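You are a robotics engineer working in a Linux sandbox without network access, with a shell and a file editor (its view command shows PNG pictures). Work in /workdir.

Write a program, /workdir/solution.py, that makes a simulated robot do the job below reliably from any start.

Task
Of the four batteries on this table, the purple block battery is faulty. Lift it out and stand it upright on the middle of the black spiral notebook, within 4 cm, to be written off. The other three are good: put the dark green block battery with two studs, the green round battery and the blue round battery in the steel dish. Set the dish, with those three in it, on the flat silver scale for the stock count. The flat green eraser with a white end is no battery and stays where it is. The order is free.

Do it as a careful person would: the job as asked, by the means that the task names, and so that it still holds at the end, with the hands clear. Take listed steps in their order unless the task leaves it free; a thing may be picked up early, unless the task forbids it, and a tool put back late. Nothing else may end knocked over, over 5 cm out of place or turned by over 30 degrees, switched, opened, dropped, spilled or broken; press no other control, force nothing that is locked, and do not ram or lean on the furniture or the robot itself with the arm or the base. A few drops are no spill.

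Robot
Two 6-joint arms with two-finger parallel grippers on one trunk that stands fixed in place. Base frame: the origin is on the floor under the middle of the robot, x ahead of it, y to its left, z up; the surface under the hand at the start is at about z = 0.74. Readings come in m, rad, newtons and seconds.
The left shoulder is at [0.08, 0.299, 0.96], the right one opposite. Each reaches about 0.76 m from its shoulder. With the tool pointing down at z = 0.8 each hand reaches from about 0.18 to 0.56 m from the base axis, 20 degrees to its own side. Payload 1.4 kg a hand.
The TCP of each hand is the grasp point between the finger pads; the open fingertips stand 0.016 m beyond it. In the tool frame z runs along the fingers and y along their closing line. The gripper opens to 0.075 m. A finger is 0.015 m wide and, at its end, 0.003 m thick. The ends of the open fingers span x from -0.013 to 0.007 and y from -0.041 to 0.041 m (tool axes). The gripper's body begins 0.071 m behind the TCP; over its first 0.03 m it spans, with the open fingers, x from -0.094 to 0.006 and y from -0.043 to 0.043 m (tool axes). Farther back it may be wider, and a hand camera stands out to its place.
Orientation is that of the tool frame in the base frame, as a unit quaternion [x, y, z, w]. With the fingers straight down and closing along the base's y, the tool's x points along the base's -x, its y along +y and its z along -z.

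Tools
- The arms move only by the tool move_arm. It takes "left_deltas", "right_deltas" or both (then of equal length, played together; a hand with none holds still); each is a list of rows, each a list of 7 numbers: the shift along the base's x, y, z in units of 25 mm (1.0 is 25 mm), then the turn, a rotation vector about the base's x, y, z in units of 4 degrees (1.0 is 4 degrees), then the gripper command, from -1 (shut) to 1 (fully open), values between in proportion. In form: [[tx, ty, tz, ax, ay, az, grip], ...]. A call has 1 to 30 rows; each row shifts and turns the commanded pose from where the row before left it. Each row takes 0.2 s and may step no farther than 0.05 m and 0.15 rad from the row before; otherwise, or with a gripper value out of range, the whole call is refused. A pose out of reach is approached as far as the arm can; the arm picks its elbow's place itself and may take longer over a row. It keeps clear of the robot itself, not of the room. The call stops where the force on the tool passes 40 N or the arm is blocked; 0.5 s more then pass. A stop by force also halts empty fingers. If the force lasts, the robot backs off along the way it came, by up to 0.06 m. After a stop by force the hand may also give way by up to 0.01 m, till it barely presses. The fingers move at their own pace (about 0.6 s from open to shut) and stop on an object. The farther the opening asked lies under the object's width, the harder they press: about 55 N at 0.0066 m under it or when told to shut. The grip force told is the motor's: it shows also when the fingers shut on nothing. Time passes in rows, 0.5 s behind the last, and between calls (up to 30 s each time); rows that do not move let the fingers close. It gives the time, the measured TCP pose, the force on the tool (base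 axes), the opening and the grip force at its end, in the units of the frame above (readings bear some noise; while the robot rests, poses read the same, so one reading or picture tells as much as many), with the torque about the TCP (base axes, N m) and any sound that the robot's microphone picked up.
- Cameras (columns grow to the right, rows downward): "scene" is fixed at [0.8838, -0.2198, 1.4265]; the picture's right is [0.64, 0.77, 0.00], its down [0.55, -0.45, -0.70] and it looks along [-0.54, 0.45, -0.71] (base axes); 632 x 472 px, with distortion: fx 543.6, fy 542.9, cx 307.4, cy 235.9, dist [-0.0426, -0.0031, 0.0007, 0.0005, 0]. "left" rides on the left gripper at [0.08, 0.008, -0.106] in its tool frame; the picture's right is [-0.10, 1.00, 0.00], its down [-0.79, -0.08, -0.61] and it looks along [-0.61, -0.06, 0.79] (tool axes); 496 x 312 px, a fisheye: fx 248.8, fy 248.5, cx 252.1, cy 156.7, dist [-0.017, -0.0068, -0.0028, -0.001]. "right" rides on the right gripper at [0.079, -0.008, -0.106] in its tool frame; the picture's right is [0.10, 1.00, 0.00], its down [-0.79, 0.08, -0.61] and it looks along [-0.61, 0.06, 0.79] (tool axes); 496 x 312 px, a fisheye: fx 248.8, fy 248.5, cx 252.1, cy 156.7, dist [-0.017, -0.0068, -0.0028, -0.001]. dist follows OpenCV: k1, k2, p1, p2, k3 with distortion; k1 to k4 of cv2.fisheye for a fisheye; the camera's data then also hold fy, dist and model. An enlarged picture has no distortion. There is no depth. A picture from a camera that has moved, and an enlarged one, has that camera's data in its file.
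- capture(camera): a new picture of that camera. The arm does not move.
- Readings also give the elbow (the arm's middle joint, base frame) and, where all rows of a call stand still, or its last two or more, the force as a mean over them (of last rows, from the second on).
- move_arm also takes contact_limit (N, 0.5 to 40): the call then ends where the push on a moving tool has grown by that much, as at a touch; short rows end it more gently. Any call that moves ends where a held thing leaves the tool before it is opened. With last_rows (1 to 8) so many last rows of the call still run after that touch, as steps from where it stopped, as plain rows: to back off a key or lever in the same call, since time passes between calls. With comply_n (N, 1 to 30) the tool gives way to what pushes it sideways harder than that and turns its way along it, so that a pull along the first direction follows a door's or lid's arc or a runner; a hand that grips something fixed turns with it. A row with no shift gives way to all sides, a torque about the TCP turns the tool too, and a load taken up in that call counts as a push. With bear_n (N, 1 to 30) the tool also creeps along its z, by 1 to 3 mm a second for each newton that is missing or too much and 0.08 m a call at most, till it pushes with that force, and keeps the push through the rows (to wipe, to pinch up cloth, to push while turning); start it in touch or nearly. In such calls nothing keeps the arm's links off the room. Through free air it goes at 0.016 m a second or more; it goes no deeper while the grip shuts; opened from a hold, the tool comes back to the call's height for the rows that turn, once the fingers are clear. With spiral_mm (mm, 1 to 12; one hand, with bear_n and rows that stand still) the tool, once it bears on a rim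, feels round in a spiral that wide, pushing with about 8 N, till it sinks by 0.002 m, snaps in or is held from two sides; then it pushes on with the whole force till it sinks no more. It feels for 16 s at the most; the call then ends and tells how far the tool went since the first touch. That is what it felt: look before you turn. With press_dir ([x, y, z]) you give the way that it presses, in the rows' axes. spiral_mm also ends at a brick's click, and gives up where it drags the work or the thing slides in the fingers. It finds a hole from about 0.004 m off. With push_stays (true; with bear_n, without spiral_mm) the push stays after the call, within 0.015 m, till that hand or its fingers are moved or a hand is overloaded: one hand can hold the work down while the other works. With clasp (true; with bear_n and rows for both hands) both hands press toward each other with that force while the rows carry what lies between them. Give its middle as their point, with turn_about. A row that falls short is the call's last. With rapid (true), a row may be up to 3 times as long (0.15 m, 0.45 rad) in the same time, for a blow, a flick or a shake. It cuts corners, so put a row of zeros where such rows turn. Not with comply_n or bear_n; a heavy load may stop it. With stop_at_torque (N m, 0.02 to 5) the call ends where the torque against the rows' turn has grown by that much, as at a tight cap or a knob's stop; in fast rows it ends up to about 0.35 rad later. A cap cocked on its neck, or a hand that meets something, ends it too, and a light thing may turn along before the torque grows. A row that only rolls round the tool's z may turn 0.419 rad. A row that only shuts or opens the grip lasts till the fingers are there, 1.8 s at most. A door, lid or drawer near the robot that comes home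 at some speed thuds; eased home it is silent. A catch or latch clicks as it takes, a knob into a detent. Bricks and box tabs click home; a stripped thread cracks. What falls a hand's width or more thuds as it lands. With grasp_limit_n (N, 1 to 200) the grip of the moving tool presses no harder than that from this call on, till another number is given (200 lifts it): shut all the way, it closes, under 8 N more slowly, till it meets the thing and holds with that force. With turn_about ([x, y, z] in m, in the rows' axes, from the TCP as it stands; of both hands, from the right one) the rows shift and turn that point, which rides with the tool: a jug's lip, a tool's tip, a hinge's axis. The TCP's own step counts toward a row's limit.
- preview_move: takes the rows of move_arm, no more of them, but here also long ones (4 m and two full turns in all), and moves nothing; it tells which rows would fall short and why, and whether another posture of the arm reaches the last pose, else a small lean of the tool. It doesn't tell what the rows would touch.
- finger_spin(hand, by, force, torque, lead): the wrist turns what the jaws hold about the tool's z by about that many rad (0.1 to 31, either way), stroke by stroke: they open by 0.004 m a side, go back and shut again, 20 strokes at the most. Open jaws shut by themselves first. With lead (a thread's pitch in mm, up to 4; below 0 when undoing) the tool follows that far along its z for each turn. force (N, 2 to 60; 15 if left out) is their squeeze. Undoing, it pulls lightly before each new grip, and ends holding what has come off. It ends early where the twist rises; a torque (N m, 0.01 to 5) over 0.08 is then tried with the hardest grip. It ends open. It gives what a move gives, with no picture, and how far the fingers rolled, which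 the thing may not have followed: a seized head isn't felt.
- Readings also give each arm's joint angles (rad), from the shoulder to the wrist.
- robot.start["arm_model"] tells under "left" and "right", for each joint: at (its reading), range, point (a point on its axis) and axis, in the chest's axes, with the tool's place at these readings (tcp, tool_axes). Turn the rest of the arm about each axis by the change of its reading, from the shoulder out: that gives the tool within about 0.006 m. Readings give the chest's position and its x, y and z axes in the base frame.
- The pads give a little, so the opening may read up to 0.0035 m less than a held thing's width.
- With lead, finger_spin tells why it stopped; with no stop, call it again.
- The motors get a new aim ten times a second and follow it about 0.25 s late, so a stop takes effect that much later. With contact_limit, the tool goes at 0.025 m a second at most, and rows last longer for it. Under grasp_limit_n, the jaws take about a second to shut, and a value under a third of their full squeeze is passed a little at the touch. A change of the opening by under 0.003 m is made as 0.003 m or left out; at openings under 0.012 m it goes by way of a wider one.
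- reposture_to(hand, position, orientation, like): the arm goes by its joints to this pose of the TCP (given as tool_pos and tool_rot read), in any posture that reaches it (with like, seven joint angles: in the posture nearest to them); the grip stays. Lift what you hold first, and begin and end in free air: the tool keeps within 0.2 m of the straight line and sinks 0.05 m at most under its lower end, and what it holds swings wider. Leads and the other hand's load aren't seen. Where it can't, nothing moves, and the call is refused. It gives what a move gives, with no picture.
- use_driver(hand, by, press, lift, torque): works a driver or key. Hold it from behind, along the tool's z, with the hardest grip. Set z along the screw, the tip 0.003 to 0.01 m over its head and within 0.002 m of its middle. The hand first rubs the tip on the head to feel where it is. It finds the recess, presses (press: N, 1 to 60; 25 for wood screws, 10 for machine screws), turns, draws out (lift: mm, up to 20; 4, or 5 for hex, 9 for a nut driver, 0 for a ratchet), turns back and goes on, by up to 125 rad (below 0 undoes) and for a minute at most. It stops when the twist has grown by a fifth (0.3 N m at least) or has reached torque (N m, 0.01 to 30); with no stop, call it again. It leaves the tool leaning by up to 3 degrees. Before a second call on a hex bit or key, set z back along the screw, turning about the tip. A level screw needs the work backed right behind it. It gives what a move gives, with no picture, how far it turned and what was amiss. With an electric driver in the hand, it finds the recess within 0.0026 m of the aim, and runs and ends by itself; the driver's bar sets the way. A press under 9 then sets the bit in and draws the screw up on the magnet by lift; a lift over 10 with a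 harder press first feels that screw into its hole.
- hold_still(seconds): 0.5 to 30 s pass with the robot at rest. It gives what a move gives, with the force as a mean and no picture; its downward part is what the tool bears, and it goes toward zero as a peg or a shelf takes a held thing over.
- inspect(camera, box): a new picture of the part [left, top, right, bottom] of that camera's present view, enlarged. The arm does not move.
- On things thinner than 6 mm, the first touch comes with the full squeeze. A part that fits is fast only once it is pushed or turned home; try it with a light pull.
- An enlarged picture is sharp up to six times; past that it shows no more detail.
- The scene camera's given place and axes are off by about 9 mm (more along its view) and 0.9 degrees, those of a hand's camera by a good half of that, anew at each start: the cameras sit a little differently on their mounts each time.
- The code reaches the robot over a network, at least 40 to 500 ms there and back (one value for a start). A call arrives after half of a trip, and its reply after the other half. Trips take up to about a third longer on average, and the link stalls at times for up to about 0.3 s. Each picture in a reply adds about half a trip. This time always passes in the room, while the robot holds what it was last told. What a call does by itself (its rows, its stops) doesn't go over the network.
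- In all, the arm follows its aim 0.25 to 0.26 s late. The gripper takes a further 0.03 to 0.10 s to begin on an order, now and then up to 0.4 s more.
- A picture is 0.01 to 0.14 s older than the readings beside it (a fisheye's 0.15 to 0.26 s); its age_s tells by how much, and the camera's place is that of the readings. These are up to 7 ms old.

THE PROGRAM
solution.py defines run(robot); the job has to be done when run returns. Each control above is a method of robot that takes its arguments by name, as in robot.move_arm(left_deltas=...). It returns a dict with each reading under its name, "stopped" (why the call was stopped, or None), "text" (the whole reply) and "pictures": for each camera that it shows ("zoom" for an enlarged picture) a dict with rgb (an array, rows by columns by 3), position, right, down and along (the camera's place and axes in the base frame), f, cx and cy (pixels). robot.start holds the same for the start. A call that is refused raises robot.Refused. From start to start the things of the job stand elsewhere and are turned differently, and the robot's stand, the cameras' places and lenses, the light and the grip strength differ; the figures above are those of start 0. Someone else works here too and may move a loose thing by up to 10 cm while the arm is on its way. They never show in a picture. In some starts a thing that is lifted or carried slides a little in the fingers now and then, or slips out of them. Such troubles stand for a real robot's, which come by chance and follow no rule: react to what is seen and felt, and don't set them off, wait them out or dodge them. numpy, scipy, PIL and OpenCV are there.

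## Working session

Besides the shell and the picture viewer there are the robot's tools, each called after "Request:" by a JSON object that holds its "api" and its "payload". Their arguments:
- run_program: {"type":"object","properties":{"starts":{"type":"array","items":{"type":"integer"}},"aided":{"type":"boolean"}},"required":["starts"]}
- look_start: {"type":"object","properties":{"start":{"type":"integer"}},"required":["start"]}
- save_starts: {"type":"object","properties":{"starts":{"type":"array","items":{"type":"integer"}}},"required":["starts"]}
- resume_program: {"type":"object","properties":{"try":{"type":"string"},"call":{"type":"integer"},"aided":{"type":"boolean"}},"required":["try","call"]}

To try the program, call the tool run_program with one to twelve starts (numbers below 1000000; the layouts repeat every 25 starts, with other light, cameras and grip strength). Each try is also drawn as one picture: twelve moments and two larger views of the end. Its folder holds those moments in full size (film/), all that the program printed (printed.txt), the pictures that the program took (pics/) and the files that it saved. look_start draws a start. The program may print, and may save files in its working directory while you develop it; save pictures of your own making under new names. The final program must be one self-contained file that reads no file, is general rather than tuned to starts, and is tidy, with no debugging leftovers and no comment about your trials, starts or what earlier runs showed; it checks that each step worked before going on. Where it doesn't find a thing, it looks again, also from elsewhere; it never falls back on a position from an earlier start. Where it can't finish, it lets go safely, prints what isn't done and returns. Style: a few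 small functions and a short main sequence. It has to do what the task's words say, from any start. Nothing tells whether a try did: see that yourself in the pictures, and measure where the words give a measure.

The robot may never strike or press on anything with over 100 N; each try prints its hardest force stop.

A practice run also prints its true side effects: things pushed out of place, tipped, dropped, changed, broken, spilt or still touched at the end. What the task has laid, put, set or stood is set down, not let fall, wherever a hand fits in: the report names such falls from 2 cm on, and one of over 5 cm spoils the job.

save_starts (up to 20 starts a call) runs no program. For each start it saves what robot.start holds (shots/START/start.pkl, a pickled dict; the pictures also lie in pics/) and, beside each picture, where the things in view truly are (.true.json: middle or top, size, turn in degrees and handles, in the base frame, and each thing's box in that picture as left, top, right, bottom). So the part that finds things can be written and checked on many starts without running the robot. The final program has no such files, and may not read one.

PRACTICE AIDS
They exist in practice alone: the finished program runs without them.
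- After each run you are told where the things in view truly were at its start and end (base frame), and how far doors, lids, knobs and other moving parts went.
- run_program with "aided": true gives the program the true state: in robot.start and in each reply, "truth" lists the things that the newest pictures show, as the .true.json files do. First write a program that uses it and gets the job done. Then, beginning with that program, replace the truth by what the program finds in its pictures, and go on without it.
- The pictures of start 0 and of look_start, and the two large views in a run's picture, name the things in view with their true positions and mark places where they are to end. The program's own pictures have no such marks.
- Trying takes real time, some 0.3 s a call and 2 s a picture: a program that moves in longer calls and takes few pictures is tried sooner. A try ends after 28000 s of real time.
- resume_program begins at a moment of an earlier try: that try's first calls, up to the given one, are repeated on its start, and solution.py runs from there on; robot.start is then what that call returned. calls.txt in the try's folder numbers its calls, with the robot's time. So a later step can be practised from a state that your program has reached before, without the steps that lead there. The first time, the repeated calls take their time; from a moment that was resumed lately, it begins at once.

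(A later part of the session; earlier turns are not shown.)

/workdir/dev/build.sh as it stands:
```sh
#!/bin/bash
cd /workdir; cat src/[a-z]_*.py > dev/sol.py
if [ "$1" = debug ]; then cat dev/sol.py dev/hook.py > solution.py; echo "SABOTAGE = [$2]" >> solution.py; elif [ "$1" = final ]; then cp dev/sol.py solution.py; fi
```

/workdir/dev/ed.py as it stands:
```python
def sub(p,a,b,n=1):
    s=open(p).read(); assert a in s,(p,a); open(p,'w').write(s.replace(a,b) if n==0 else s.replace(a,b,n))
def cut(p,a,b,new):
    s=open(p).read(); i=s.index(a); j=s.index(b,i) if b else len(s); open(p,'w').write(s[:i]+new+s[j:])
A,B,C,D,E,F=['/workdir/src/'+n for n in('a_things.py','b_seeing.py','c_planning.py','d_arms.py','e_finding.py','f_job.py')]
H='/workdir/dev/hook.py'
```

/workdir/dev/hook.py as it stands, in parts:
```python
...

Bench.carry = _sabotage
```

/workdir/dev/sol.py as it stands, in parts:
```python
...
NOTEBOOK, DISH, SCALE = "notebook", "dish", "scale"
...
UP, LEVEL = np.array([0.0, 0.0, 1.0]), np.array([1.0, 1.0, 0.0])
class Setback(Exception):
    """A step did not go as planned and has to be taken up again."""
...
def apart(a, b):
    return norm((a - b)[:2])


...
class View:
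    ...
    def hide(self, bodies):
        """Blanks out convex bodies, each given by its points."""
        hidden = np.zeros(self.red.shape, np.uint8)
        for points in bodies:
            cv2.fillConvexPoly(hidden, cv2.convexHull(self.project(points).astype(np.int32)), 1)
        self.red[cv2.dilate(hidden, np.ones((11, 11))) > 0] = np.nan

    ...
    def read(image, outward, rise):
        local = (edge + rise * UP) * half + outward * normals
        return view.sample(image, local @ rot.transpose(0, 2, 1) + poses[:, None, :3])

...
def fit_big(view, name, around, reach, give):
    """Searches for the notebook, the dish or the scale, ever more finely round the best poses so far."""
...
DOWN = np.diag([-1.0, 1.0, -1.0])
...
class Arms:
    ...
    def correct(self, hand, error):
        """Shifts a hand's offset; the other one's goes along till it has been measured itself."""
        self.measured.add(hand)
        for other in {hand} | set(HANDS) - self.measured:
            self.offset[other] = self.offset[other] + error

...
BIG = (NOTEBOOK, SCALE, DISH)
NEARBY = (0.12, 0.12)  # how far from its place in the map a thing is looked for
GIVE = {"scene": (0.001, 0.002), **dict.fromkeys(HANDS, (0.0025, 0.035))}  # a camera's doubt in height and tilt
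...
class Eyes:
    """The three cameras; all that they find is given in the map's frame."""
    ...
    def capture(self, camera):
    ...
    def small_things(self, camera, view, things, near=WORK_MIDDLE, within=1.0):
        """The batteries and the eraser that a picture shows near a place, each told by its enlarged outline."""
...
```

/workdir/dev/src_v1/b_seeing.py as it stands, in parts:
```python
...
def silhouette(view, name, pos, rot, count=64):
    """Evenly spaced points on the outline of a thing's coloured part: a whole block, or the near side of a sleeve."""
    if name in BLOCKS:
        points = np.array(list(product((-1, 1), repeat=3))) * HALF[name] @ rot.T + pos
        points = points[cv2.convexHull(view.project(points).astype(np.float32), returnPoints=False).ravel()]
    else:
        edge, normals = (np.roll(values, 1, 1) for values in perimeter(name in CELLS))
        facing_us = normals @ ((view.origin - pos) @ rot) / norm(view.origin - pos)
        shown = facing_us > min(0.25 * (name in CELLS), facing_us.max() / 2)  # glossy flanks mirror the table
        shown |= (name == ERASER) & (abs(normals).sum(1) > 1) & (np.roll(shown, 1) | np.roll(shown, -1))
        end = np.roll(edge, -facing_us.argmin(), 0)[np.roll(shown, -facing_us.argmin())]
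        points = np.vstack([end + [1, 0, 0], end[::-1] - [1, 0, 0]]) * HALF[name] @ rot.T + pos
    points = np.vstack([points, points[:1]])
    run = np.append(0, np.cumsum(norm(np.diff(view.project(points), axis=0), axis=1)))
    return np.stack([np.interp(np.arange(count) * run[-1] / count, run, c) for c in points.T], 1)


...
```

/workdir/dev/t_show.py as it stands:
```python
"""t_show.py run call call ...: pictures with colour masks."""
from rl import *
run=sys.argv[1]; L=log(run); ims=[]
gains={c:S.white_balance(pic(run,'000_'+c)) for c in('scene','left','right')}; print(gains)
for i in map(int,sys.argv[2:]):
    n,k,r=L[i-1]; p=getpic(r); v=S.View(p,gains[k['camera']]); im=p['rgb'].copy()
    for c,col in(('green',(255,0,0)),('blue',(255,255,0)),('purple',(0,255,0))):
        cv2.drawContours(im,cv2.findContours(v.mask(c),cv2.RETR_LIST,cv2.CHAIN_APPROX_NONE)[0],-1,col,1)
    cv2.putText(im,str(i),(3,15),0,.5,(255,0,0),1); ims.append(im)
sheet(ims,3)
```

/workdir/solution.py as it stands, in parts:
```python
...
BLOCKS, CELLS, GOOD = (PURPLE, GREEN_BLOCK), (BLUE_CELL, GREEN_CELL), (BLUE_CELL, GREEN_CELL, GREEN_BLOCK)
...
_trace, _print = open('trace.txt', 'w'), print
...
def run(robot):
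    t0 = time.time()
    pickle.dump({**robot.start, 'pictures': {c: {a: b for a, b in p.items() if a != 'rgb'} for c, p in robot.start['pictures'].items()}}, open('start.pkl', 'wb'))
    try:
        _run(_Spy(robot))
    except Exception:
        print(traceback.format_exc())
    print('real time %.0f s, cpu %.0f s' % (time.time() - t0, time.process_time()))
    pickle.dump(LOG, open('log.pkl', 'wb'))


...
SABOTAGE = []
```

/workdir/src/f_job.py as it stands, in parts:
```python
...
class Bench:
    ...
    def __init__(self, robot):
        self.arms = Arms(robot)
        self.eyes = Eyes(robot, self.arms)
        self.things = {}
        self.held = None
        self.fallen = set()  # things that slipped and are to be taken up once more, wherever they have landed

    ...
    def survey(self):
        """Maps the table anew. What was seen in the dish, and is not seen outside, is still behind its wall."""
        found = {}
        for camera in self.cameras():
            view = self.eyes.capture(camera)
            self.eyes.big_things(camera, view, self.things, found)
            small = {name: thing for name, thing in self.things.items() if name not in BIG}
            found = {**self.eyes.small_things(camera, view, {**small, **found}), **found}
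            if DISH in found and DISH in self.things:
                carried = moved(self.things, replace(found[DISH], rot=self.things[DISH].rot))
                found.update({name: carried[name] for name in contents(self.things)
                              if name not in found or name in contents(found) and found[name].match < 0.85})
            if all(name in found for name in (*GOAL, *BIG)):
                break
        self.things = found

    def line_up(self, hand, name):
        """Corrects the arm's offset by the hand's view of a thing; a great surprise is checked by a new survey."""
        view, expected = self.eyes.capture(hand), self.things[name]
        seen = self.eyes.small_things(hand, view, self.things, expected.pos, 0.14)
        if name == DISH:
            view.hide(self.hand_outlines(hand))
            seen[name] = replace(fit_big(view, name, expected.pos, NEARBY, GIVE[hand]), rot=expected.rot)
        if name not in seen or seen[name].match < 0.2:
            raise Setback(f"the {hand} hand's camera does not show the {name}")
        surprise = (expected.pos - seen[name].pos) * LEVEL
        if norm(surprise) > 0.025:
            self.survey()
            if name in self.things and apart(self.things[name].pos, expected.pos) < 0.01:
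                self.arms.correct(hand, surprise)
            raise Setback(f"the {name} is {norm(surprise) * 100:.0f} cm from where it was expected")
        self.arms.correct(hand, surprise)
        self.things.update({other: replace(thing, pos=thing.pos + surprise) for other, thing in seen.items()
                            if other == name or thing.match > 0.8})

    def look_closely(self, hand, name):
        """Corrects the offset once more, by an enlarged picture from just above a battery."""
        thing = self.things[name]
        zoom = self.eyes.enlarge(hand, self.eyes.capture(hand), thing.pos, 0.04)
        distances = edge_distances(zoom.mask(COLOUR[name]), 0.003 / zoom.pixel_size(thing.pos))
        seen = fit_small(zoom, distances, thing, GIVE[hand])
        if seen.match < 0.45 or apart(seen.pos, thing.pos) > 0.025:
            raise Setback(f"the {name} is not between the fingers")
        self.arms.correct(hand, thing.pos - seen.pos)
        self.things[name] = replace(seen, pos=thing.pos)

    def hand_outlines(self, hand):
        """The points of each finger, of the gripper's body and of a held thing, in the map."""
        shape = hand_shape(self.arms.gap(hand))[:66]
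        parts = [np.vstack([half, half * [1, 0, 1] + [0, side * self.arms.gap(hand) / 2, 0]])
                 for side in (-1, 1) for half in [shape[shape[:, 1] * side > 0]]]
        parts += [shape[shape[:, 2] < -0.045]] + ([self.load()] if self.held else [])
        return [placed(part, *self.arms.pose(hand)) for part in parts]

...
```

```bash
cd /workdir/dev && (OMP_NUM_THREADS=1 python3 t_small.py 012 0 & OMP_NUM_THREADS=1 python3 t_small.py 012 1; wait)
```

```text
phantom 012_start102 69 line_up blue round battery [ 0.304 -0.062  0.747] 0.87
phantom 012_start102 173 transfer green block battery [ 0.673 -0.05   0.767] 0.63
phantom 012_start105 8 survey eraser [ 0.352 -0.053  0.746] 0.89
phantom 012_start105 45 survey eraser [ 0.352 -0.053  0.746] 0.89
phantom 012_start105 89 survey eraser [ 0.352 -0.053  0.746] 0.89
phantom 012_start105 134 survey eraser [ 0.352 -0.053  0.746] 0.89
phantom 012_start105 173 survey eraser [ 0.352 -0.053  0.746] 0.89
phantom 012_start105 210 survey eraser [ 0.352 -0.053  0.746] 0.89
phantom 012_start108 8 survey eraser [ 0.284 -0.063  0.746] 1.0
phantom 012_start108 45 survey eraser [ 0.284 -0.063  0.746] 1.0
phantom 012_start108 90 survey eraser [ 0.284 -0.063  0.746] 1.0
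phantom 012_start108 134 survey eraser [ 0.284 -0.063  0.746] 1.0
phantom 012_start108 173 survey eraser [ 0.284 -0.063  0.746] 1.0
phantom 012_start108 212 survey eraser [ 0.284 -0.063  0.746] 1.0
phantom 012_start113 8 survey eraser [ 0.276 -0.039  0.746] 1.0
phantom 012_start113 45 survey eraser [ 0.276 -0.039  0.746] 1.0
phantom 012_start113 90 survey eraser [ 0.276 -0.039  0.746] 1.0
phantom 012_start113 135 survey eraser [ 0.276 -0.039  0.746] 1.0
phantom 012_start113 176 survey eraser [ 0.276 -0.039  0.746] 1.0
phantom 012_start113 214 survey eraser [ 0.276 -0.039  0.746] 1.0
phantom 012_start120 8 survey eraser [ 0.356 -0.213  0.746] 1.0
phantom 012_start120 46 survey eraser [ 0.356 -0.213  0.746] 1.0
phantom 012_start120 94 survey eraser [ 0.356 -0.213  0.746] 1.0
phantom 012_start120 139 survey eraser [ 0.356 -0.213  0.746] 1.0
phantom 012_start120 165 survey eraser [ 0.356 -0.213  0.746] 1.0
phantom 012_start120 176 survey eraser [ 0.356 -0.213  0.746] 1.0
phantom 012_start120 182 survey eraser [ 0.356 -0.213  0.746] 1.0
phantom 012_start120 228 survey eraser [ 0.356 -0.213  0.746] 1.0
phantom 012_start120 268 survey eraser [ 0.356 -0.213  0.746] 1.0
phantom 012_start123 8 survey eraser [ 0.336 -0.273  0.746] 1.0
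phantom 012_start123 44 survey eraser [ 0.336 -0.273  0.746] 1.0
phantom 012_start123 93 survey eraser [ 0.336 -0.273  0.746] 1.0
phantom 012_start123 141 survey eraser [ 0.336 -0.273  0.746] 1.0
phantom 012_start123 185 survey eraser [ 0.336 -0.273  0.746] 1.0
phantom 012_start123 223 survey eraser [ 0.336 -0.273  0.746] 1.0
[(('new', 'line_up', 'phantom'), 1), (('new', 'line_up', 'real'), 85), (('new', 'survey', 'phantom'), 33), (('new', 'survey', 'real'), 179), (('new', 'transfer', 'phantom'), 1), (('new', 'transfer', 'real'), 33), (('old', 'line_up', 'phantom'), 6), (('old', 'line_up', 'real'), 85), (('old', 'survey', 'phantom'), 33), (('old', 'survey', 'real'), 179), (('old', 'transfer', 'phantom'), 3), (('old', 'transfer', 'real'), 33)]
phantom 012_start100 8 survey eraser [0.348 0.02  0.746] 1.0
phantom 012_start100 45 survey eraser [0.348 0.02  0.746] 1.0
phantom 012_start100 91 survey eraser [0.348 0.02  0.746] 1.0
phantom 012_start100 127 survey eraser [0.348 0.02  0.746] 1.0
phantom 012_start100 170 survey eraser [0.348 0.02  0.746] 1.0
phantom 012_start100 214 survey eraser [0.348 0.02  0.746] 1.0
phantom 012_start100 252 survey eraser [0.348 0.02  0.746] 1.0
lost 012_start103 218 survey green block battery 0.56
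phantom 012_start107 8 survey eraser [ 0.3   -0.14   0.746] 1.0
phantom 012_start107 45 survey eraser [ 0.3   -0.14   0.746] 1.0
phantom 012_start107 90 survey eraser [ 0.3   -0.14   0.746] 1.0
phantom 012_start107 134 survey eraser [ 0.3   -0.14   0.746] 1.0
phantom 012_start107 177 survey eraser [ 0.299 -0.14   0.746] 1.0
phantom 012_start107 217 survey eraser [ 0.3   -0.14   0.746] 1.0
phantom 012_start118 8 survey eraser [ 0.282 -0.202  0.746] 0.99
phantom 012_start118 88 survey eraser [ 0.282 -0.202  0.746] 0.99
phantom 012_start118 249 survey eraser [ 0.282 -0.202  0.746] 0.99
phantom 012_start118 265 survey eraser [ 0.246 -0.177  0.746] 0.84
phantom 012_start121 265 survey blue round battery [ 0.431 -0.255  0.779] 0.93
phantom 012_start121 265 survey eraser [ 0.25  -0.267  0.746] 0.76
phantom 012_start121 265 survey green block battery [ 0.44  -0.269  0.794] 0.66
[(('new', 'line_up', 'real'), 90), (('new', 'survey', 'phantom'), 20), (('new', 'survey', 'real'), 246), (('new', 'transfer', 'real'), 33), (('old', 'line_up', 'phantom'), 4), (('old', 'line_up', 'real'), 90), (('old', 'survey', 'phantom'), 28), (('old', 'survey', 'real'), 247), (('old', 'transfer', 'phantom'), 3), (('old', 'transfer', 'real'), 33)]
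```

```bash
cd /workdir/dev && python3 - <<'EOF'
from ed import *
cut(F,'    def line_up','    def look_closely','''    def look_around(self, hand, names):
        """The named things, and the small ones near them, as the hand's camera shows them."""
        view = self.eyes.capture(hand)
        seen = self.eyes.small_things(hand, view, self.things, self.things[names[0]].pos, 0.14)
        view.hide(self.hand_outlines(hand))
        for name in set(names):
            if name in BIG:
                before = self.things[name]
                seen[name] = replace(fit_big(view, name, before.pos, NEARBY, GIVE[hand]), rot=before.rot)
            if name not in seen or seen[name].match < 0.2:
                raise Setback(f"the {hand} hand's camera does not show the {name}")
        return {name: thing for name, thing in seen.items() if name in names or thing.match > 0.8}

    def line_up(self, hand, name):
        """Corrects the arm's offset by its view of the nearest landmark; a great surprise is checked by a survey."""
        mark = min(map(self.things.get, self.landmarks or [name]), key=lambda it: apart(it.pos, self.things[name].pos))
        seen = self.look_around(hand, (name, mark.name))
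        surprise = (mark.pos - seen[mark.name].pos) * LEVEL
        if norm(surprise) > 0.025:
            self.survey()
            if mark.name in self.things and apart(self.things[mark.name].pos, mark.pos) < 0.01:
                self.arms.correct(hand, surprise)
            raise Setback(f"the {mark.name} is {norm(surprise) * 100:.0f} cm from where it was expected")
        self.arms.correct(hand, surprise)
        self.things.update({other: replace(thing, pos=thing.pos + surprise) for other, thing in seen.items()})

''')
sub(F,'''            if DISH in found and DISH in self.things:
''','''            if camera == "scene":
                self.landmarks = list(found)
            if DISH in found and DISH in self.things:
''')
sub(F,'''        self.held = None
        self.fallen''','''        self.landmarks = []  # the things that the scene camera has placed in the map
        self.held = None
        self.fallen''')
s=open(H).read()
s=s.replace('''Bench.carry = _sabotage
''','''Bench.carry = _sabotage
_small = Eyes.small_things


def _blind(self, camera, *a):
    found = _small(self, camera, *a)
    return {n: t for n, t in found.items() if camera != 'scene' or 'blind ' + n not in SABOTAGE}


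Eyes.small_things = _blind
''')
open(H,'w').write(s)
EOF
grep -n "def _sabotage" -A14 hook.py; sed -n '/def survey/,/self.things = found/p' ../src/f_job.py
```

```text
88:def _sabotage(self, spot):
89-    name, hold = self.held
90-    _carry(self, spot)
91-    if name in SABOTAGE:
92-        SABOTAGE.remove(name)
93-        pos, rot = self.arms.pose(hold.hand)
94-        if name != DISH:
95-            self.arms.head_for(hold.hand, pos, rot @ turn([0, 1, 0], -0.6 if pos[0] * 1e4 % 2 < 1 else 0.5))
96-        self.arms.set_fingers(hold.hand, 0.05)
97-        self.arms.set_fingers(hold.hand, 0)
98-        raise Setback('sabotage ' + name)
99-
100-
101-Bench.carry = _sabotage
102-_small = Eyes.small_things
    def survey(self):
        """Maps the table anew. What was seen in the dish, and is not seen outside, is still behind its wall."""
        found = {}
        for camera in self.cameras():
            view = self.eyes.capture(camera)
            self.eyes.big_things(camera, view, self.things, found)
            small = {name: thing for name, thing in self.things.items() if name not in BIG}
            found = {**self.eyes.small_things(camera, view, {**small, **found}), **found}
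            if camera == "scene":
                self.landmarks = list(found)
            if DISH in found and DISH in self.things:
                carried = moved(self.things, replace(found[DISH], rot=self.things[DISH].rot))
                found.update({name: carried[name] for name in contents(self.things)
                              if name not in found or name in contents(found) and found[name].match < 0.85})
            if all(name in found for name in (*GOAL, *BIG)):
                break
        self.things = found
```

```bash
cd /workdir/dev && python3 - <<'EOF'
from ed import *
sub(H,"    t0 = time.time()\n","    t0 = time.time()\n    if SABOTAGE and isinstance(SABOTAGE[0], list):\n        SABOTAGE[:] = SABOTAGE[int(abs(robot.start['right_tool_pos'][1]) * 1e4) % len(SABOTAGE)]\n        _print('sabotage', SABOTAGE)\n")
sub(H,"        if name != DISH:\n            self.arms.head_for","        if name in BLOCKS:\n            self.arms.head_for")
EOF
bash build.sh debug "[BLUE_CELL, GREEN_BLOCK, 'blind ' + GREEN_CELL], [PURPLE, GREEN_CELL, 'blind ' + BLUE_CELL]"; python3 -c "import ast;ast.parse(open('/workdir/solution.py').read())"
```

```text
(no output)
```

Request:
{"api": "run_program", "payload": {"starts": [135,138,126,129,131,134,137,140], "aided": true}}

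```text
start 135: the program ran to its end; ended at 970 s after 604 calls; force stops 0; side effects: battery was dropped, not set down; aa battery was let fall 8 cm into its place; picture: runs/013_start135/film.png
truly, at the start (base frame, m): purple nine volt battery middle [0.281, -0.056, 0.764], turned -47.0 degrees; notebook middle [0.406, 0.209, 0.746], turned 178.0 degrees; green nine volt battery middle [0.354, -0.221, 0.764], turned 18.0 degrees; steel parts dish middle [0.512, -0.071, 0.761], turned 36.0 degrees; aa battery middle [0.364, -0.048, 0.747], turned 22.0 degrees; aa battery middle [0.278, -0.247, 0.747], turned 33.0 degrees; bench scale pan top [0.548, -0.348, 0.758], turned -90.0 degrees; eraser middle [0.35, -0.368, 0.746], turned -90.0 degrees; bench scale tare button middle [0.444, -0.403, 0.759], slid to -0.0 (shut 0.0, open 0.002); bench scale middle [0.53, -0.348, 0.749], turned -90.0 degrees
truly, at the end (base frame, m): purple nine volt battery middle [0.48, 0.381, 0.748], turned 168.0 degrees; notebook middle [0.407, 0.21, 0.746], turned 178.0 degrees; green nine volt battery middle [0.552, -0.368, 0.796], turned 29.0 degrees; steel parts dish middle [0.544, -0.361, 0.779], turned -13.0 degrees; aa battery middle [0.579, -0.331, 0.779], turned -53.0 degrees; aa battery middle [0.53, -0.353, 0.779], turned -95.0 degrees; bench scale pan top [0.548, -0.348, 0.758], turned -90.0 degrees; eraser middle [0.35, -0.368, 0.746], turned -90.0 degrees
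truly, parts that move: bench scale tare button slides from 0 (shut) to 2 (open) mm: -0 at the start, -0 to -0 on the way, -0 at the end; far swivel chair seat turns from 0 (shut) to 360 (open) degrees: 0 at the start, 0 to 0 on the way, 0 at the end
sabotage ['purple block battery', 'green round battery', 'blind blue round battery']
Setback: the purple block battery is 4 cm from where it was expected
Setback: sabotage purple block battery
Setback: sabotage green round battery
Setback: the purple block battery is 3 cm from where it was expected
Setback: the purple block battery is 3 cm from where it was expected
Setback: the purple block battery is 5 cm from where it was expected
Setback: the left hand's camera does not show the notebook
Setback: the right hand's camera does not show the green round battery
Setback: the right hand's camera does not show the green round battery
Setback: the right hand's camera does not show the green round battery
Setback: the right hand's camera does not show the green round battery
Setback: the right hand's camera does not show the green round battery
Setback: the right hand's camera does not show the green round battery
Setback: the left hand's camera does not show the green round battery
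NO PLAN green round battery
Setback: the right hand's camera does not show the green round battery
Setback: the right hand's camera does not show the green round battery
Not done: the purple block battery is not seen on or in the notebook
real time 1195 s, cpu 229 s

start 138: the program ran to its end; ended at 534 s after 331 calls; force stops 0; side effects: none; picture: runs/013_start138/film.png
truly, at the start (base frame, m): purple nine volt battery middle [0.226, 0.239, 0.764], turned 4.0 degrees; notebook middle [0.362, 0.474, 0.746], turned 145.0 degrees; green nine volt battery middle [0.298, 0.11, 0.764], turned -37.0 degrees; steel parts dish middle [0.45, 0.158, 0.761], turned 93.0 degrees; aa battery middle [0.296, 0.193, 0.747], turned 25.0 degrees; aa battery middle [0.309, 0.055, 0.747], turned -115.0 degrees; bench scale pan top [0.498, -0.027, 0.758], turned -90.0 degrees; eraser middle [0.3, -0.047, 0.746], turned -90.0 degrees; bench scale tare button middle [0.394, -0.082, 0.759], slid to -0.0 (shut 0.0, open 0.002); bench scale middle [0.48, -0.027, 0.749], turned -90.0 degrees
truly, at the end (base frame, m): purple nine volt battery middle [0.351, 0.467, 0.777], turned 11.0 degrees; notebook middle [0.361, 0.466, 0.746], turned 143.0 degrees; green nine volt battery middle [0.529, -0.032, 0.796], turned -49.0 degrees; steel parts dish middle [0.503, -0.032, 0.779], turned 142.0 degrees; aa battery middle [0.502, -0.053, 0.779], turned 41.0 degrees; aa battery middle [0.502, -0.081, 0.779], turned 4.0 degrees; bench scale pan top [0.498, -0.027, 0.758], turned -90.0 degrees
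truly, parts that move: bench scale tare button slides from 0 (shut) to 2 (open) mm: -0 at the start, -0 to -0 on the way, -0 at the end
sabotage ['purple block battery', 'green round battery', 'blind blue round battery']
Setback: sabotage purple block battery
Setback: sabotage green round battery
The job is done.
real time 634 s, cpu 74 s

start 126: the program ran to its end; ended at 771 s after 495 calls; force stops 0; side effects: battery was dropped, not set down; aa battery was let fall 8 cm into its place; picture: runs/013_start126/film.png
truly, at the start (base frame, m): purple nine volt battery middle [0.388, 0.021, 0.764], turned 147.0 degrees; notebook middle [0.473, 0.317, 0.746], turned -80.0 degrees; green nine volt battery middle [0.367, -0.172, 0.764], turned 111.0 degrees; steel parts dish middle [0.585, -0.007, 0.761], turned 108.0 degrees; aa battery middle [0.446, 0.087, 0.747], turned -53.0 degrees; aa battery middle [0.407, -0.131, 0.747], turned 82.0 degrees; bench scale pan top [0.605, -0.21, 0.758], turned -90.0 degrees; eraser middle [0.407, -0.23, 0.746], turned -90.0 degrees; bench scale tare button middle [0.501, -0.265, 0.759], slid to -0.0 (shut 0.0, open 0.002); bench scale middle [0.587, -0.21, 0.749], turned -90.0 degrees
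truly, at the end (base frame, m): purple nine volt battery middle [0.478, 0.315, 0.777], turned 89.0 degrees; notebook middle [0.473, 0.317, 0.746], turned -80.0 degrees; green nine volt battery middle [0.589, -0.225, 0.785], turned -112.0 degrees; steel parts dish middle [0.606, -0.211, 0.779], turned 88.0 degrees; aa battery middle [0.446, 0.087, 0.747], turned -53.0 degrees; aa battery middle [0.594, -0.205, 0.779], turned 25.0 degrees; bench scale pan top [0.605, -0.21, 0.758], turned -90.0 degrees
truly, parts that move: bench scale tare button slides from 0 (shut) to 2 (open) mm: -0 at the start, -0 to -0 on the way, -0 at the end; far swivel chair seat turns from 0 (shut) to 360 (open) degrees: 0 at the start, 0 to 0 on the way, 0 at the end
sabotage ['blue round battery', 'green block battery', 'blind green round battery']
Setback: sabotage blue round battery
Setback: sabotage green block battery
Setback: the left hand's camera does not show the blue round battery
Setback: the left hand's camera does not show the blue round battery
Setback: the left hand's camera does not show the blue round battery
Setback: the left hand's camera does not show the blue round battery
Setback: the left hand's camera does not show the blue round battery
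Setback: the left hand's camera does not show the blue round battery
Setback: the left hand's camera does not show the blue round battery
Setback: the left hand's camera does not show the blue round battery
Setback: the left hand's camera does not show the blue round battery
Setback: the left hand's camera does not show the blue round battery
Setback: the green block battery is 3 cm from where it was expected
NO PLAN blue round battery
Setback: the dish is 3 cm from where it was expected
NO PLAN blue round battery
Setback: the blue round battery is 3 cm from where it was expected
NO PLAN blue round battery
Setback: from close by there is no safe way to take the blue round battery
NO PLAN blue round battery
Not done: the green round battery is not seen on or in the dish
real time 968 s, cpu 171 s

start 129: the program ran to its end; ended at 577 s after 360 calls; force stops 0; side effects: battery green was dropped, not set down; green nine volt battery was let fall 6 cm into its place; picture: runs/013_start129/film.png
truly, at the start (base frame, m): purple nine volt battery middle [0.376, -0.001, 0.764], turned 118.0 degrees; notebook middle [0.514, 0.121, 0.746], turned -170.0 degrees; green nine volt battery middle [0.31, -0.32, 0.764], turned 48.0 degrees; steel parts dish middle [0.595, -0.121, 0.761], turned 105.0 degrees; aa battery middle [0.407, -0.051, 0.747], turned -165.0 degrees; aa battery middle [0.3, -0.267, 0.747], turned 175.0 degrees; bench scale pan top [0.548, -0.334, 0.758], turned -90.0 degrees; eraser middle [0.35, -0.354, 0.746], turned -90.0 degrees; bench scale tare button middle [0.444, -0.389, 0.759], slid to -0.0 (shut 0.0, open 0.002); bench scale middle [0.53, -0.334, 0.749], turned -90.0 degrees
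truly, at the end (base frame, m): purple nine volt battery middle [0.515, 0.123, 0.777], turned 166.0 degrees; notebook middle [0.514, 0.121, 0.746], turned -170.0 degrees; green nine volt battery middle [0.577, -0.332, 0.78], turned -58.0 degrees; steel parts dish middle [0.553, -0.337, 0.779], turned 109.0 degrees; aa battery middle [0.549, -0.318, 0.779], turned -140.0 degrees; aa battery middle [0.564, -0.385, 0.779], turned -165.0 degrees; bench scale pan top [0.548, -0.334, 0.758], turned -90.0 degrees; eraser middle [0.35, -0.354, 0.746], turned -90.0 degrees
truly, parts that move: bench scale tare button slides from 0 (shut) to 2 (open) mm: -0 at the start, -0 to -0 on the way, -0 at the end; far swivel chair seat turns from 0 (shut) to 360 (open) degrees: 0 at the start, 0 to 0 on the way, 0 at the end
sabotage ['blue round battery', 'green block battery', 'blind green round battery']
Setback: the purple block battery is 3 cm from where it was expected
Setback: sabotage blue round battery
Setback: sabotage green block battery
The job is done.
real time 721 s, cpu 92 s

start 131: the program ran to its end; ended at 1078 s after 622 calls; force stops 0; side effects: battery purple was dropped, not set down; purple nine volt battery was let fall 5 cm into its place; picture: runs/013_start131/film.png
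truly, at the start (base frame, m): purple nine volt battery middle [0.428, 0.082, 0.764], turned 165.0 degrees; notebook middle [0.446, 0.323, 0.746], turned 66.0 degrees; green nine volt battery middle [0.253, 0.038, 0.764], turned -126.0 degrees; steel parts dish middle [0.581, 0.059, 0.761], turned 123.0 degrees; aa battery middle [0.388, 0.154, 0.747], turned 146.0 degrees; aa battery middle [0.248, -0.095, 0.747], turned 159.0 degrees; bench scale pan top [0.498, -0.156, 0.758], turned -90.0 degrees; eraser middle [0.3, -0.176, 0.746], turned -90.0 degrees; bench scale tare button middle [0.394, -0.211, 0.759], slid to -0.0 (shut 0.0, open 0.002); bench scale middle [0.48, -0.156, 0.749], turned -90.0 degrees
truly, at the end (base frame, m): purple nine volt battery middle [0.443, 0.328, 0.777], turned -72.0 degrees; notebook middle [0.44, 0.321, 0.746], turned 67.0 degrees; green nine volt battery middle [0.515, -0.148, 0.796], turned -30.0 degrees; steel parts dish middle [0.491, -0.147, 0.779], turned 84.0 degrees; aa battery middle [0.483, -0.15, 0.779], turned 92.0 degrees; aa battery middle [0.404, 0.011, 0.747], turned 130.0 degrees; bench scale pan top [0.498, -0.156, 0.758], turned -90.0 degrees
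truly, parts that move: bench scale tare button slides from 0 (shut) to 2 (open) mm: -0 at the start, -0 to -0 on the way, -0 at the end; far swivel chair seat turns from 0 (shut) to 360 (open) degrees: 0 at the start, 0 to 0 on the way, 0 at the end
sabotage ['purple block battery', 'green round battery', 'blind blue round battery']
Setback: sabotage purple block battery
Setback: sabotage green round battery
Setback: the left hand's camera does not show the green round battery
Setback: the left hand's camera does not show the green round battery
Setback: the right hand's camera does not show the green round battery
Setback: the left hand's camera does not show the green round battery
Setback: the left hand's camera does not show the green round battery
Setback: the right hand's camera does not show the green round battery
Setback: the right hand's camera does not show the green round battery
Setback: the right hand's camera does not show the green round battery
Setback: the right hand's camera does not show the green round battery
Not done: the blue round battery is not seen on or in the dish
real time 1250 s, cpu 268 s

start 134: the program ran to its end; ended at 694 s after 506 calls; force stops 0; side effects: battery green was dropped, not set down; battery was dropped, not set down; green nine volt battery was let fall 5 cm into its place; aa battery was let fall 6 cm into its place; picture: runs/013_start134/film.png
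truly, at the start (base frame, m): purple nine volt battery middle [0.332, -0.128, 0.764], turned -150.0 degrees; notebook middle [0.461, 0.121, 0.746], turned 104.0 degrees; green nine volt battery middle [0.38, -0.296, 0.764], turned -27.0 degrees; steel parts dish middle [0.538, -0.108, 0.761], turned -23.0 degrees; aa battery middle [0.306, -0.073, 0.747], turned 157.0 degrees; aa battery middle [0.281, -0.246, 0.747], turned -54.0 degrees; bench scale pan top [0.548, -0.361, 0.758], turned -90.0 degrees; eraser middle [0.35, -0.381, 0.746], turned -90.0 degrees; bench scale tare button middle [0.444, -0.416, 0.759], slid to -0.0 (shut 0.0, open 0.002); bench scale middle [0.53, -0.361, 0.749], turned -90.0 degrees
truly, at the end (base frame, m): purple nine volt battery middle [0.465, 0.118, 0.777], turned -123.0 degrees; notebook middle [0.461, 0.121, 0.746], turned 104.0 degrees; green nine volt battery middle [0.546, -0.359, 0.785], turned 164.0 degrees; steel parts dish middle [0.557, -0.357, 0.779], turned -70.0 degrees; aa battery middle [0.306, -0.073, 0.747], turned 157.0 degrees; aa battery middle [0.543, -0.344, 0.779], turned 8.0 degrees; bench scale pan top [0.548, -0.361, 0.758], turned -90.0 degrees; eraser middle [0.35, -0.381, 0.746], turned -90.0 degrees
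truly, parts that move: bench scale tare button slides from 0 (shut) to 2 (open) mm: -0 at the start, -0 to -0 on the way, -0 at the end
sabotage ['blue round battery', 'green block battery', 'blind green round battery']
Setback: sabotage blue round battery
Setback: the right hand's camera does not show the blue round battery
Setback: the right hand's camera does not show the blue round battery
Setback: the right hand's camera does not show the blue round battery
Setback: the right hand's camera does not show the blue round battery
Setback: the right hand's camera does not show the blue round battery
Setback: the right hand's camera does not show the blue round battery
Setback: sabotage green block battery
Setback: the left hand's camera does not show the blue round battery
Setback: the left hand's camera does not show the blue round battery
Setback: the left hand's camera does not show the blue round battery
Setback: the right hand's camera does not show the blue round battery
Not done: the green round battery is not seen on or in the dish
real time 862 s, cpu 110 s

start 137: the program ran to its end; ended at 1042 s after 533 calls; force stops 0; side effects: green nine volt battery was let fall 5 cm into its place; picture: runs/013_start137/film.png
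truly, at the start (base frame, m): purple nine volt battery middle [0.368, 0.071, 0.764], turned 126.0 degrees; notebook middle [0.46, 0.262, 0.746], turned 64.0 degrees; green nine volt battery middle [0.384, -0.099, 0.764], turned -74.0 degrees; steel parts dish middle [0.659, 0.029, 0.761], turned -26.0 degrees; aa battery middle [0.445, 0.058, 0.747], turned -90.0 degrees; aa battery middle [0.326, -0.173, 0.747], turned -164.0 degrees; bench scale pan top [0.598, -0.246, 0.758], turned -90.0 degrees; eraser middle [0.4, -0.266, 0.746], turned -90.0 degrees; bench scale tare button middle [0.494, -0.301, 0.759], slid to -0.0 (shut 0.0, open 0.002); bench scale middle [0.58, -0.246, 0.749], turned -90.0 degrees
truly, at the end (base frame, m): purple nine volt battery middle [0.465, 0.268, 0.777], turned 89.0 degrees; notebook middle [0.46, 0.262, 0.746], turned 64.0 degrees; green nine volt battery middle [0.593, -0.233, 0.785], turned -162.0 degrees; steel parts dish middle [0.606, -0.244, 0.779], turned -21.0 degrees; aa battery middle [0.445, 0.058, 0.747], turned -90.0 degrees; aa battery middle [0.622, -0.291, 0.779], turned -162.0 degrees; bench scale pan top [0.598, -0.246, 0.758], turned -90.0 degrees
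truly, parts that move: bench scale tare button slides from 0 (shut) to 2 (open) mm: -0 at the start, -0 to -0 on the way, -0 at the end; far swivel chair seat turns from 0 (shut) to 360 (open) degrees: 0 at the start, 0 to 0 on the way, 0 at the end
sabotage ['blue round battery', 'green block battery', 'blind green round battery']
NO PLAN blue round battery
NO PLAN green round battery
NO PLAN blue round battery
NO PLAN green round battery
Setback: sabotage green block battery
NO PLAN blue round battery
NO PLAN green round battery
Setback: the green block battery is 3 cm from where it was expected
NO PLAN blue round battery
NO PLAN green round battery
NO PLAN green block battery
Setback: the blue round battery is 3 cm from where it was expected
Setback: sabotage blue round battery
Setback: the right hand's camera does not show the green block battery
Setback: the left hand's camera does not show the green block battery
Setback: the left hand's camera does not show the green block battery
Setback: the left hand's camera does not show the green block battery
Setback: the left hand's camera does not show the green block battery
Setback: the right hand's camera does not show the green block battery
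Setback: the left hand's camera does not show the green block battery
Setback: the left hand's camera does not show the green block battery
Setback: the right hand's camera does not show the green block battery
Setback: the left hand's camera does not show the green block battery
Not done: the green round battery is not seen on or in the dish
real time 1311 s, cpu 276 s

start 140: the program ran to its end; ended at 810 s after 444 calls; force stops 0; side effects: battery was dropped, not set down; purple nine volt battery was let fall 5 cm into its place; aa battery was let fall 5 cm into its place; picture: runs/013_start140/film.png
truly, at the start (base frame, m): purple nine volt battery middle [0.283, -0.022, 0.764], turned 60.0 degrees; notebook middle [0.372, 0.21, 0.746], turned 87.0 degrees; green nine volt battery middle [0.254, -0.148, 0.764], turned 147.0 degrees; steel parts dish middle [0.5, -0.02, 0.761], turned 93.0 degrees; aa battery middle [0.283, 0.047, 0.747], turned -115.0 degrees; aa battery middle [0.23, -0.088, 0.747], turned 14.0 degrees; bench scale pan top [0.498, -0.254, 0.758], turned -90.0 degrees; eraser middle [0.3, -0.274, 0.746], turned -90.0 degrees; bench scale tare button middle [0.394, -0.309, 0.759], slid to -0.0 (shut 0.0, open 0.002); bench scale middle [0.48, -0.254, 0.749], turned -90.0 degrees
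truly, at the end (base frame, m): purple nine volt battery middle [0.362, 0.213, 0.777], turned 51.0 degrees; notebook middle [0.36, 0.215, 0.746], turned 84.0 degrees; green nine volt battery middle [0.501, -0.253, 0.796], turned -47.0 degrees; steel parts dish middle [0.491, -0.257, 0.779], turned 78.0 degrees; aa battery middle [0.489, -0.234, 0.779], turned -133.0 degrees; aa battery middle [0.483, -0.27, 0.779], turned -19.0 degrees; bench scale pan top [0.498, -0.254, 0.758], turned -90.0 degrees; eraser middle [0.3, -0.274, 0.746], turned -90.0 degrees
truly, parts that move: bench scale tare button slides from 0 (shut) to 2 (open) mm: -0 at the start, -0 to -0 on the way, -0 at the end
sabotage ['purple block battery', 'green round battery', 'blind blue round battery']
Setback: sabotage purple block battery
Setback: the green round battery is 3 cm from where it was expected
Setback: sabotage green round battery
The job is done.
real time 920 s, cpu 143 s
```

```bash
cd /workdir && for s in 126 134 137; do echo == $s; awk '/^SURVEY/{exit} {print}' runs/013_start$s/trace.txt | grep -v -E "TRUE|inspect" | awk '/seen by scene/{s=1; next} s&&/^      [a-z]/{next} {s=0; print}' | grep -v "^  #[0-9]* [lr] " | cut -c1-110; done
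```

```text
== 126
  #3 capture {'camera': 'scene'}
  #10 capture {'camera': 'left'}
  seen by left
      green round battery [0.4646 0.096  0.7471] yaw 128 m 0.86
== 134
  #3 capture {'camera': 'scene'}
  #10 capture {'camera': 'left'}
  seen by left
  #12 capture {'camera': 'left'}
  seen by left
      purple block battery [ 0.3462 -0.1316  0.7625] yaw 31 m 1.07
      green block battery [ 0.4038 -0.3055  0.7625] yaw 152 m 0.99
      green round battery [ 0.3116 -0.072   0.7471] yaw 160 m 0.99
      eraser [ 0.3744 -0.3684  0.746 ] yaw 94 m 0.77
      blue round battery [ 0.3028 -0.257   0.7471] yaw -53 m 0.72
== 137
  #3 capture {'camera': 'scene'}
  #10 capture {'camera': 'left'}
  seen by left
      purple block battery [0.3717 0.0906 0.7625] yaw 123 m 0.78
      green round battery [0.4445 0.0795 0.7471] yaw 92 m 0.85
      green block battery [ 0.3894 -0.075   0.7528] yaw 105 m 0.60 LYING z=[-0.3  1.   0. ]
```

```bash
cd /workdir/dev && python3 t_show.py 013_start126 $(awk '/^SURVEY/{exit} {print}' ../runs/013_start126/trace.txt | grep -E "capture.*(left|right)" | grep -o "#[0-9]*" | tr -d '#')
```

```text
{'scene': array([0.9483, 0.9293, 0.8936]), 'left': array([1.0837, 1.0455, 1.    ]), 'right': array([0.9692, 0.9583, 0.9164])}
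```

View /workdir/dev/v.png

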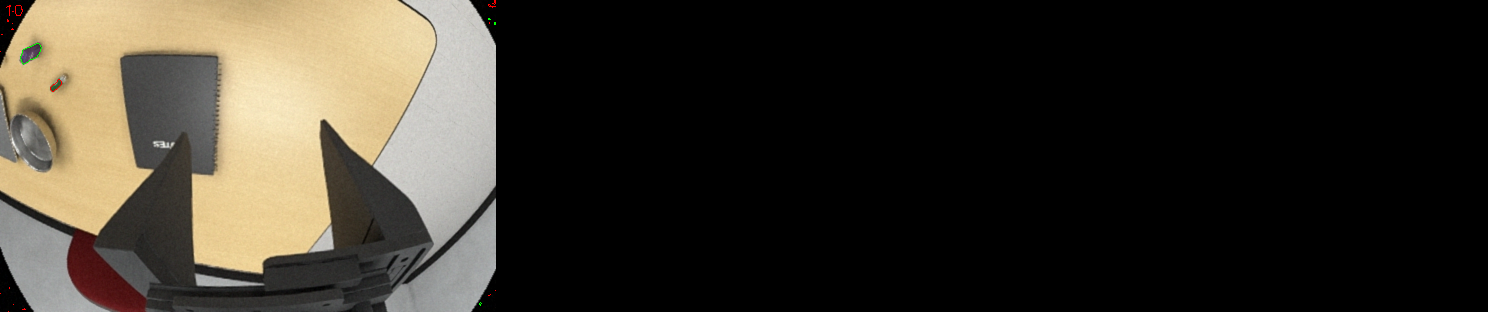

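```bash
cd /workdir && cat > dev/story.sh <<'EOF'
#!/bin/bash
# story.sh run word: the map entries, plans and setbacks that concern one thing
awk -v w="$2" '/^SURVEY/{s="SURVEY";next} /seen by/{s=$3;next} /^  #/{c=$1;s=""} /^      [a-z]/&&$0~w{sub(/^ */,"");l=c" "s": "$0} /^(PLAN|LINE UP|CLOSE|GRIPPED|NO PLAN)/&&$0~w||/^(Setback|SET DOWN)/{l=$0} l{gsub(/ battery/,"",l);gsub(/  +/," ",l);sub(/offset.*/,"",l);print l;l=""}' /workdir/runs/$1/trace.txt | sed -E 's/ y \[[^]]*\]//g'
EOF
bash dev/story.sh 013_start126 "green round" | cut -c1-140 | head -24; echo; bash dev/story.sh 013_start134 "green round" | cut -c1-140 | head -16;  echo; bash dev/story.sh 013_start131 "blue round" | cut -c1-140 | head -24
```

```text
#8 scene: green round [0.4558 0.0779 0.7471] yaw 126 m 0.98
#11 left: green round [0.4646 0.096 0.7471] yaw 128 m 0.86
#11 SURVEY: green round [0.4646 0.096 0.7471] yaw 128 m 0.86
PLAN green round left pos [0.4618 0.0996 0.7591] z [ 0.36 -0.45 -0.82] gap 0.046 -> [ 0.5685 -0.0252 0.7731] z [ 0.36 -0.45 -0.82] dish cost
#15 left: green round [0.4468 0.0727 0.7471] yaw 130 m 1.00
SET DOWN miss -0.0023 xy [-0.0004 0.0018 -0.0023]
#48 scene: green round [0.4558 0.0779 0.7471] yaw 126 m 0.98
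#52 left: green round [0.4695 0.1014 0.7471] yaw 129 m 0.85
#52 SURVEY: green round [0.4695 0.1014 0.7471] yaw 129 m 0.85
PLAN green round left pos [0.4666 0.105 0.7591] z [ 0.36 -0.45 -0.82] gap 0.046 -> [0.5972 0.0124 0.7731] z [ 0.53 -0.21 -0.82] dish cost 4.
Setback: sabotage blue round
#85 scene: green round [0.4557 0.0779 0.7471] yaw 126 m 0.98
#90 left: green round [0.4686 0.102 0.7471] yaw 128 m 0.85
#90 SURVEY: green round [0.4686 0.102 0.7471] yaw 128 m 0.85
PLAN green round left pos [0.4676 0.1033 0.7591] z [ 0.13 -0.16 -0.98] gap 0.046 -> [0.4584 0.0998 0.7591] z [ 0.21 0.03 -0.98] None cost 5.
Setback: sabotage green block
#122 scene: green round [0.4557 0.078 0.7471] yaw 126 m 0.97
#127 left: green round [0.469 0.1009 0.7471] yaw -51 m 0.85
#127 SURVEY: green round [0.469 0.1009 0.7471] yaw -51 m 0.85
PLAN green round left pos [0.467 0.1035 0.7595] z [ 0.25 -0.32 -0.91] gap 0.046 -> [0.3612 0.103 0.7595] z [-0.15 -0.38 -0.91] None cost 10.
#130 left: green round [0.4586 0.0746 0.7471] yaw 128 m 0.91
Setback: the left hand's camera does not show the blue round
#136 scene: green round [0.4556 0.078 0.7471] yaw 126 m 0.97
#143 left: green round [0.4688 0.1017 0.7471] yaw 128 m 0.85

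#8 scene: green round [ 0.3095 -0.0922 0.7471] yaw -22 m 1.00
#16 left: green round [ 0.3116 -0.072 0.7471] yaw 160 m 0.99
#16 SURVEY: green round [ 0.3116 -0.072 0.7471] yaw 160 m 0.99
PLAN green round right pos [ 0.3101 -0.0714 0.7591] z [ 0.2 -0.07 -0.98] gap 0.046 -> [ 0.5189 -0.1273 0.7731] z [ 0.02 0.21 -0.98] dish cos
#19 left: green round [ 0.2985 -0.0738 0.7471] yaw -19 m 0.62
SET DOWN miss -0.0057 xy [ 0.0062 -0.003 -0.0057]
#51 scene: green round [ 0.3095 -0.0922 0.7471] yaw -22 m 1.00
#60 left: green round [ 0.3193 -0.0917 0.7471] yaw -20 m 0.99
#60 SURVEY: green round [ 0.3193 -0.0917 0.7471] yaw -20 m 0.99
PLAN green round right pos [ 0.3177 -0.0911 0.7591] z [ 0.2 -0.07 -0.98] gap 0.046 -> [ 0.5191 -0.1272 0.7731] z [ 0.02 0.21 -0.98] dish cos
Setback: sabotage blue round
#93 scene: green round [ 0.3095 -0.0921 0.7471] yaw -22 m 1.00
#103 left: green round [ 0.3186 -0.0916 0.7471] yaw -20 m 0.99
#103 SURVEY: green round [ 0.3186 -0.0916 0.7471] yaw -20 m 0.99
PLAN green round right pos [ 0.3155 -0.0905 0.7595] z [ 0.38 -0.14 -0.91] gap 0.046 -> [ 0.5499 -0.0988 0.7735] z [ 0.38 -0.14 -0.91] dish c
SET DOWN miss -0.0070 xy [ 0.0021 0.0002 -0.007 ]

#8 scene: blue round [ 0.2521 -0.1121 0.7471] yaw -21 m 0.79
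#18 left: blue round [ 0.2376 -0.0825 0.7471] yaw -26 m 0.62
#18 SURVEY: blue round [ 0.2376 -0.0825 0.7471] yaw -26 m 0.62
PLAN blue round right pos [ 0.2395 -0.0834 0.7593] z [-0.23 0.11 -0.97] gap 0.046 -> [ 0.2617 -0.0988 0.7593] z [-0.21 -0.15 -0.97] None cos
Setback: sabotage purple block
#49 scene: blue round [ 0.2521 -0.1122 0.7471] yaw 159 m 0.79
#60 left: blue round [ 0.2357 -0.0995 0.7471] yaw -27 m 0.66
#60 SURVEY: blue round [ 0.2357 -0.0995 0.7471] yaw -27 m 0.66
PLAN blue round right pos [ 0.2375 -0.1004 0.7593] z [-0.23 0.12 -0.97] gap 0.046 -> [ 0.2617 -0.0989 0.7593] z [-0.22 -0.14 -0.97] None cos
Setback: sabotage green round
#91 scene: blue round [ 0.2521 -0.1121 0.7471] yaw -21 m 0.79
#102 left: blue round [ 0.2372 -0.1034 0.7471] yaw -25 m 0.67
#102 SURVEY: blue round [ 0.2372 -0.1034 0.7471] yaw -25 m 0.67
PLAN blue round right pos [ 0.2391 -0.1043 0.7593] z [-0.23 0.11 -0.97] gap 0.046 -> [ 0.2617 -0.0988 0.7593] z [-0.21 -0.15 -0.97] None cos
#106 left: blue round [ 0.2359 -0.1235 0.7471] yaw 154 m 0.77
SET DOWN miss 0.0009 xy [ 0.0105 -0.0052 0.0009]
#145 scene: blue round [ 0.2521 -0.1121 0.7471] yaw -21 m 0.79
#156 left: blue round [ 0.2455 -0.093 0.7471] yaw -25 m 0.70
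#156 SURVEY: blue round [ 0.2455 -0.093 0.7471] yaw -25 m 0.70
PLAN blue round right pos [ 0.2474 -0.0938 0.7593] z [-0.24 0.11 -0.97] gap 0.046 -> [0.3619 0.0491 0.7593] z [-0.24 0.11 -0.97] None cost 1
SET DOWN miss 0.0010 xy [ 0.0089 -0.0042 0.001 ]
#205 scene: blue round [ 0.2519 -0.112 0.7471] yaw -21 m 0.79
#216 left: blue round [ 0.2355 -0.0925 0.7471] yaw -25 m 0.68
#216 SURVEY: blue round [ 0.2355 -0.0925 0.7471] yaw -25 m 0.68
```

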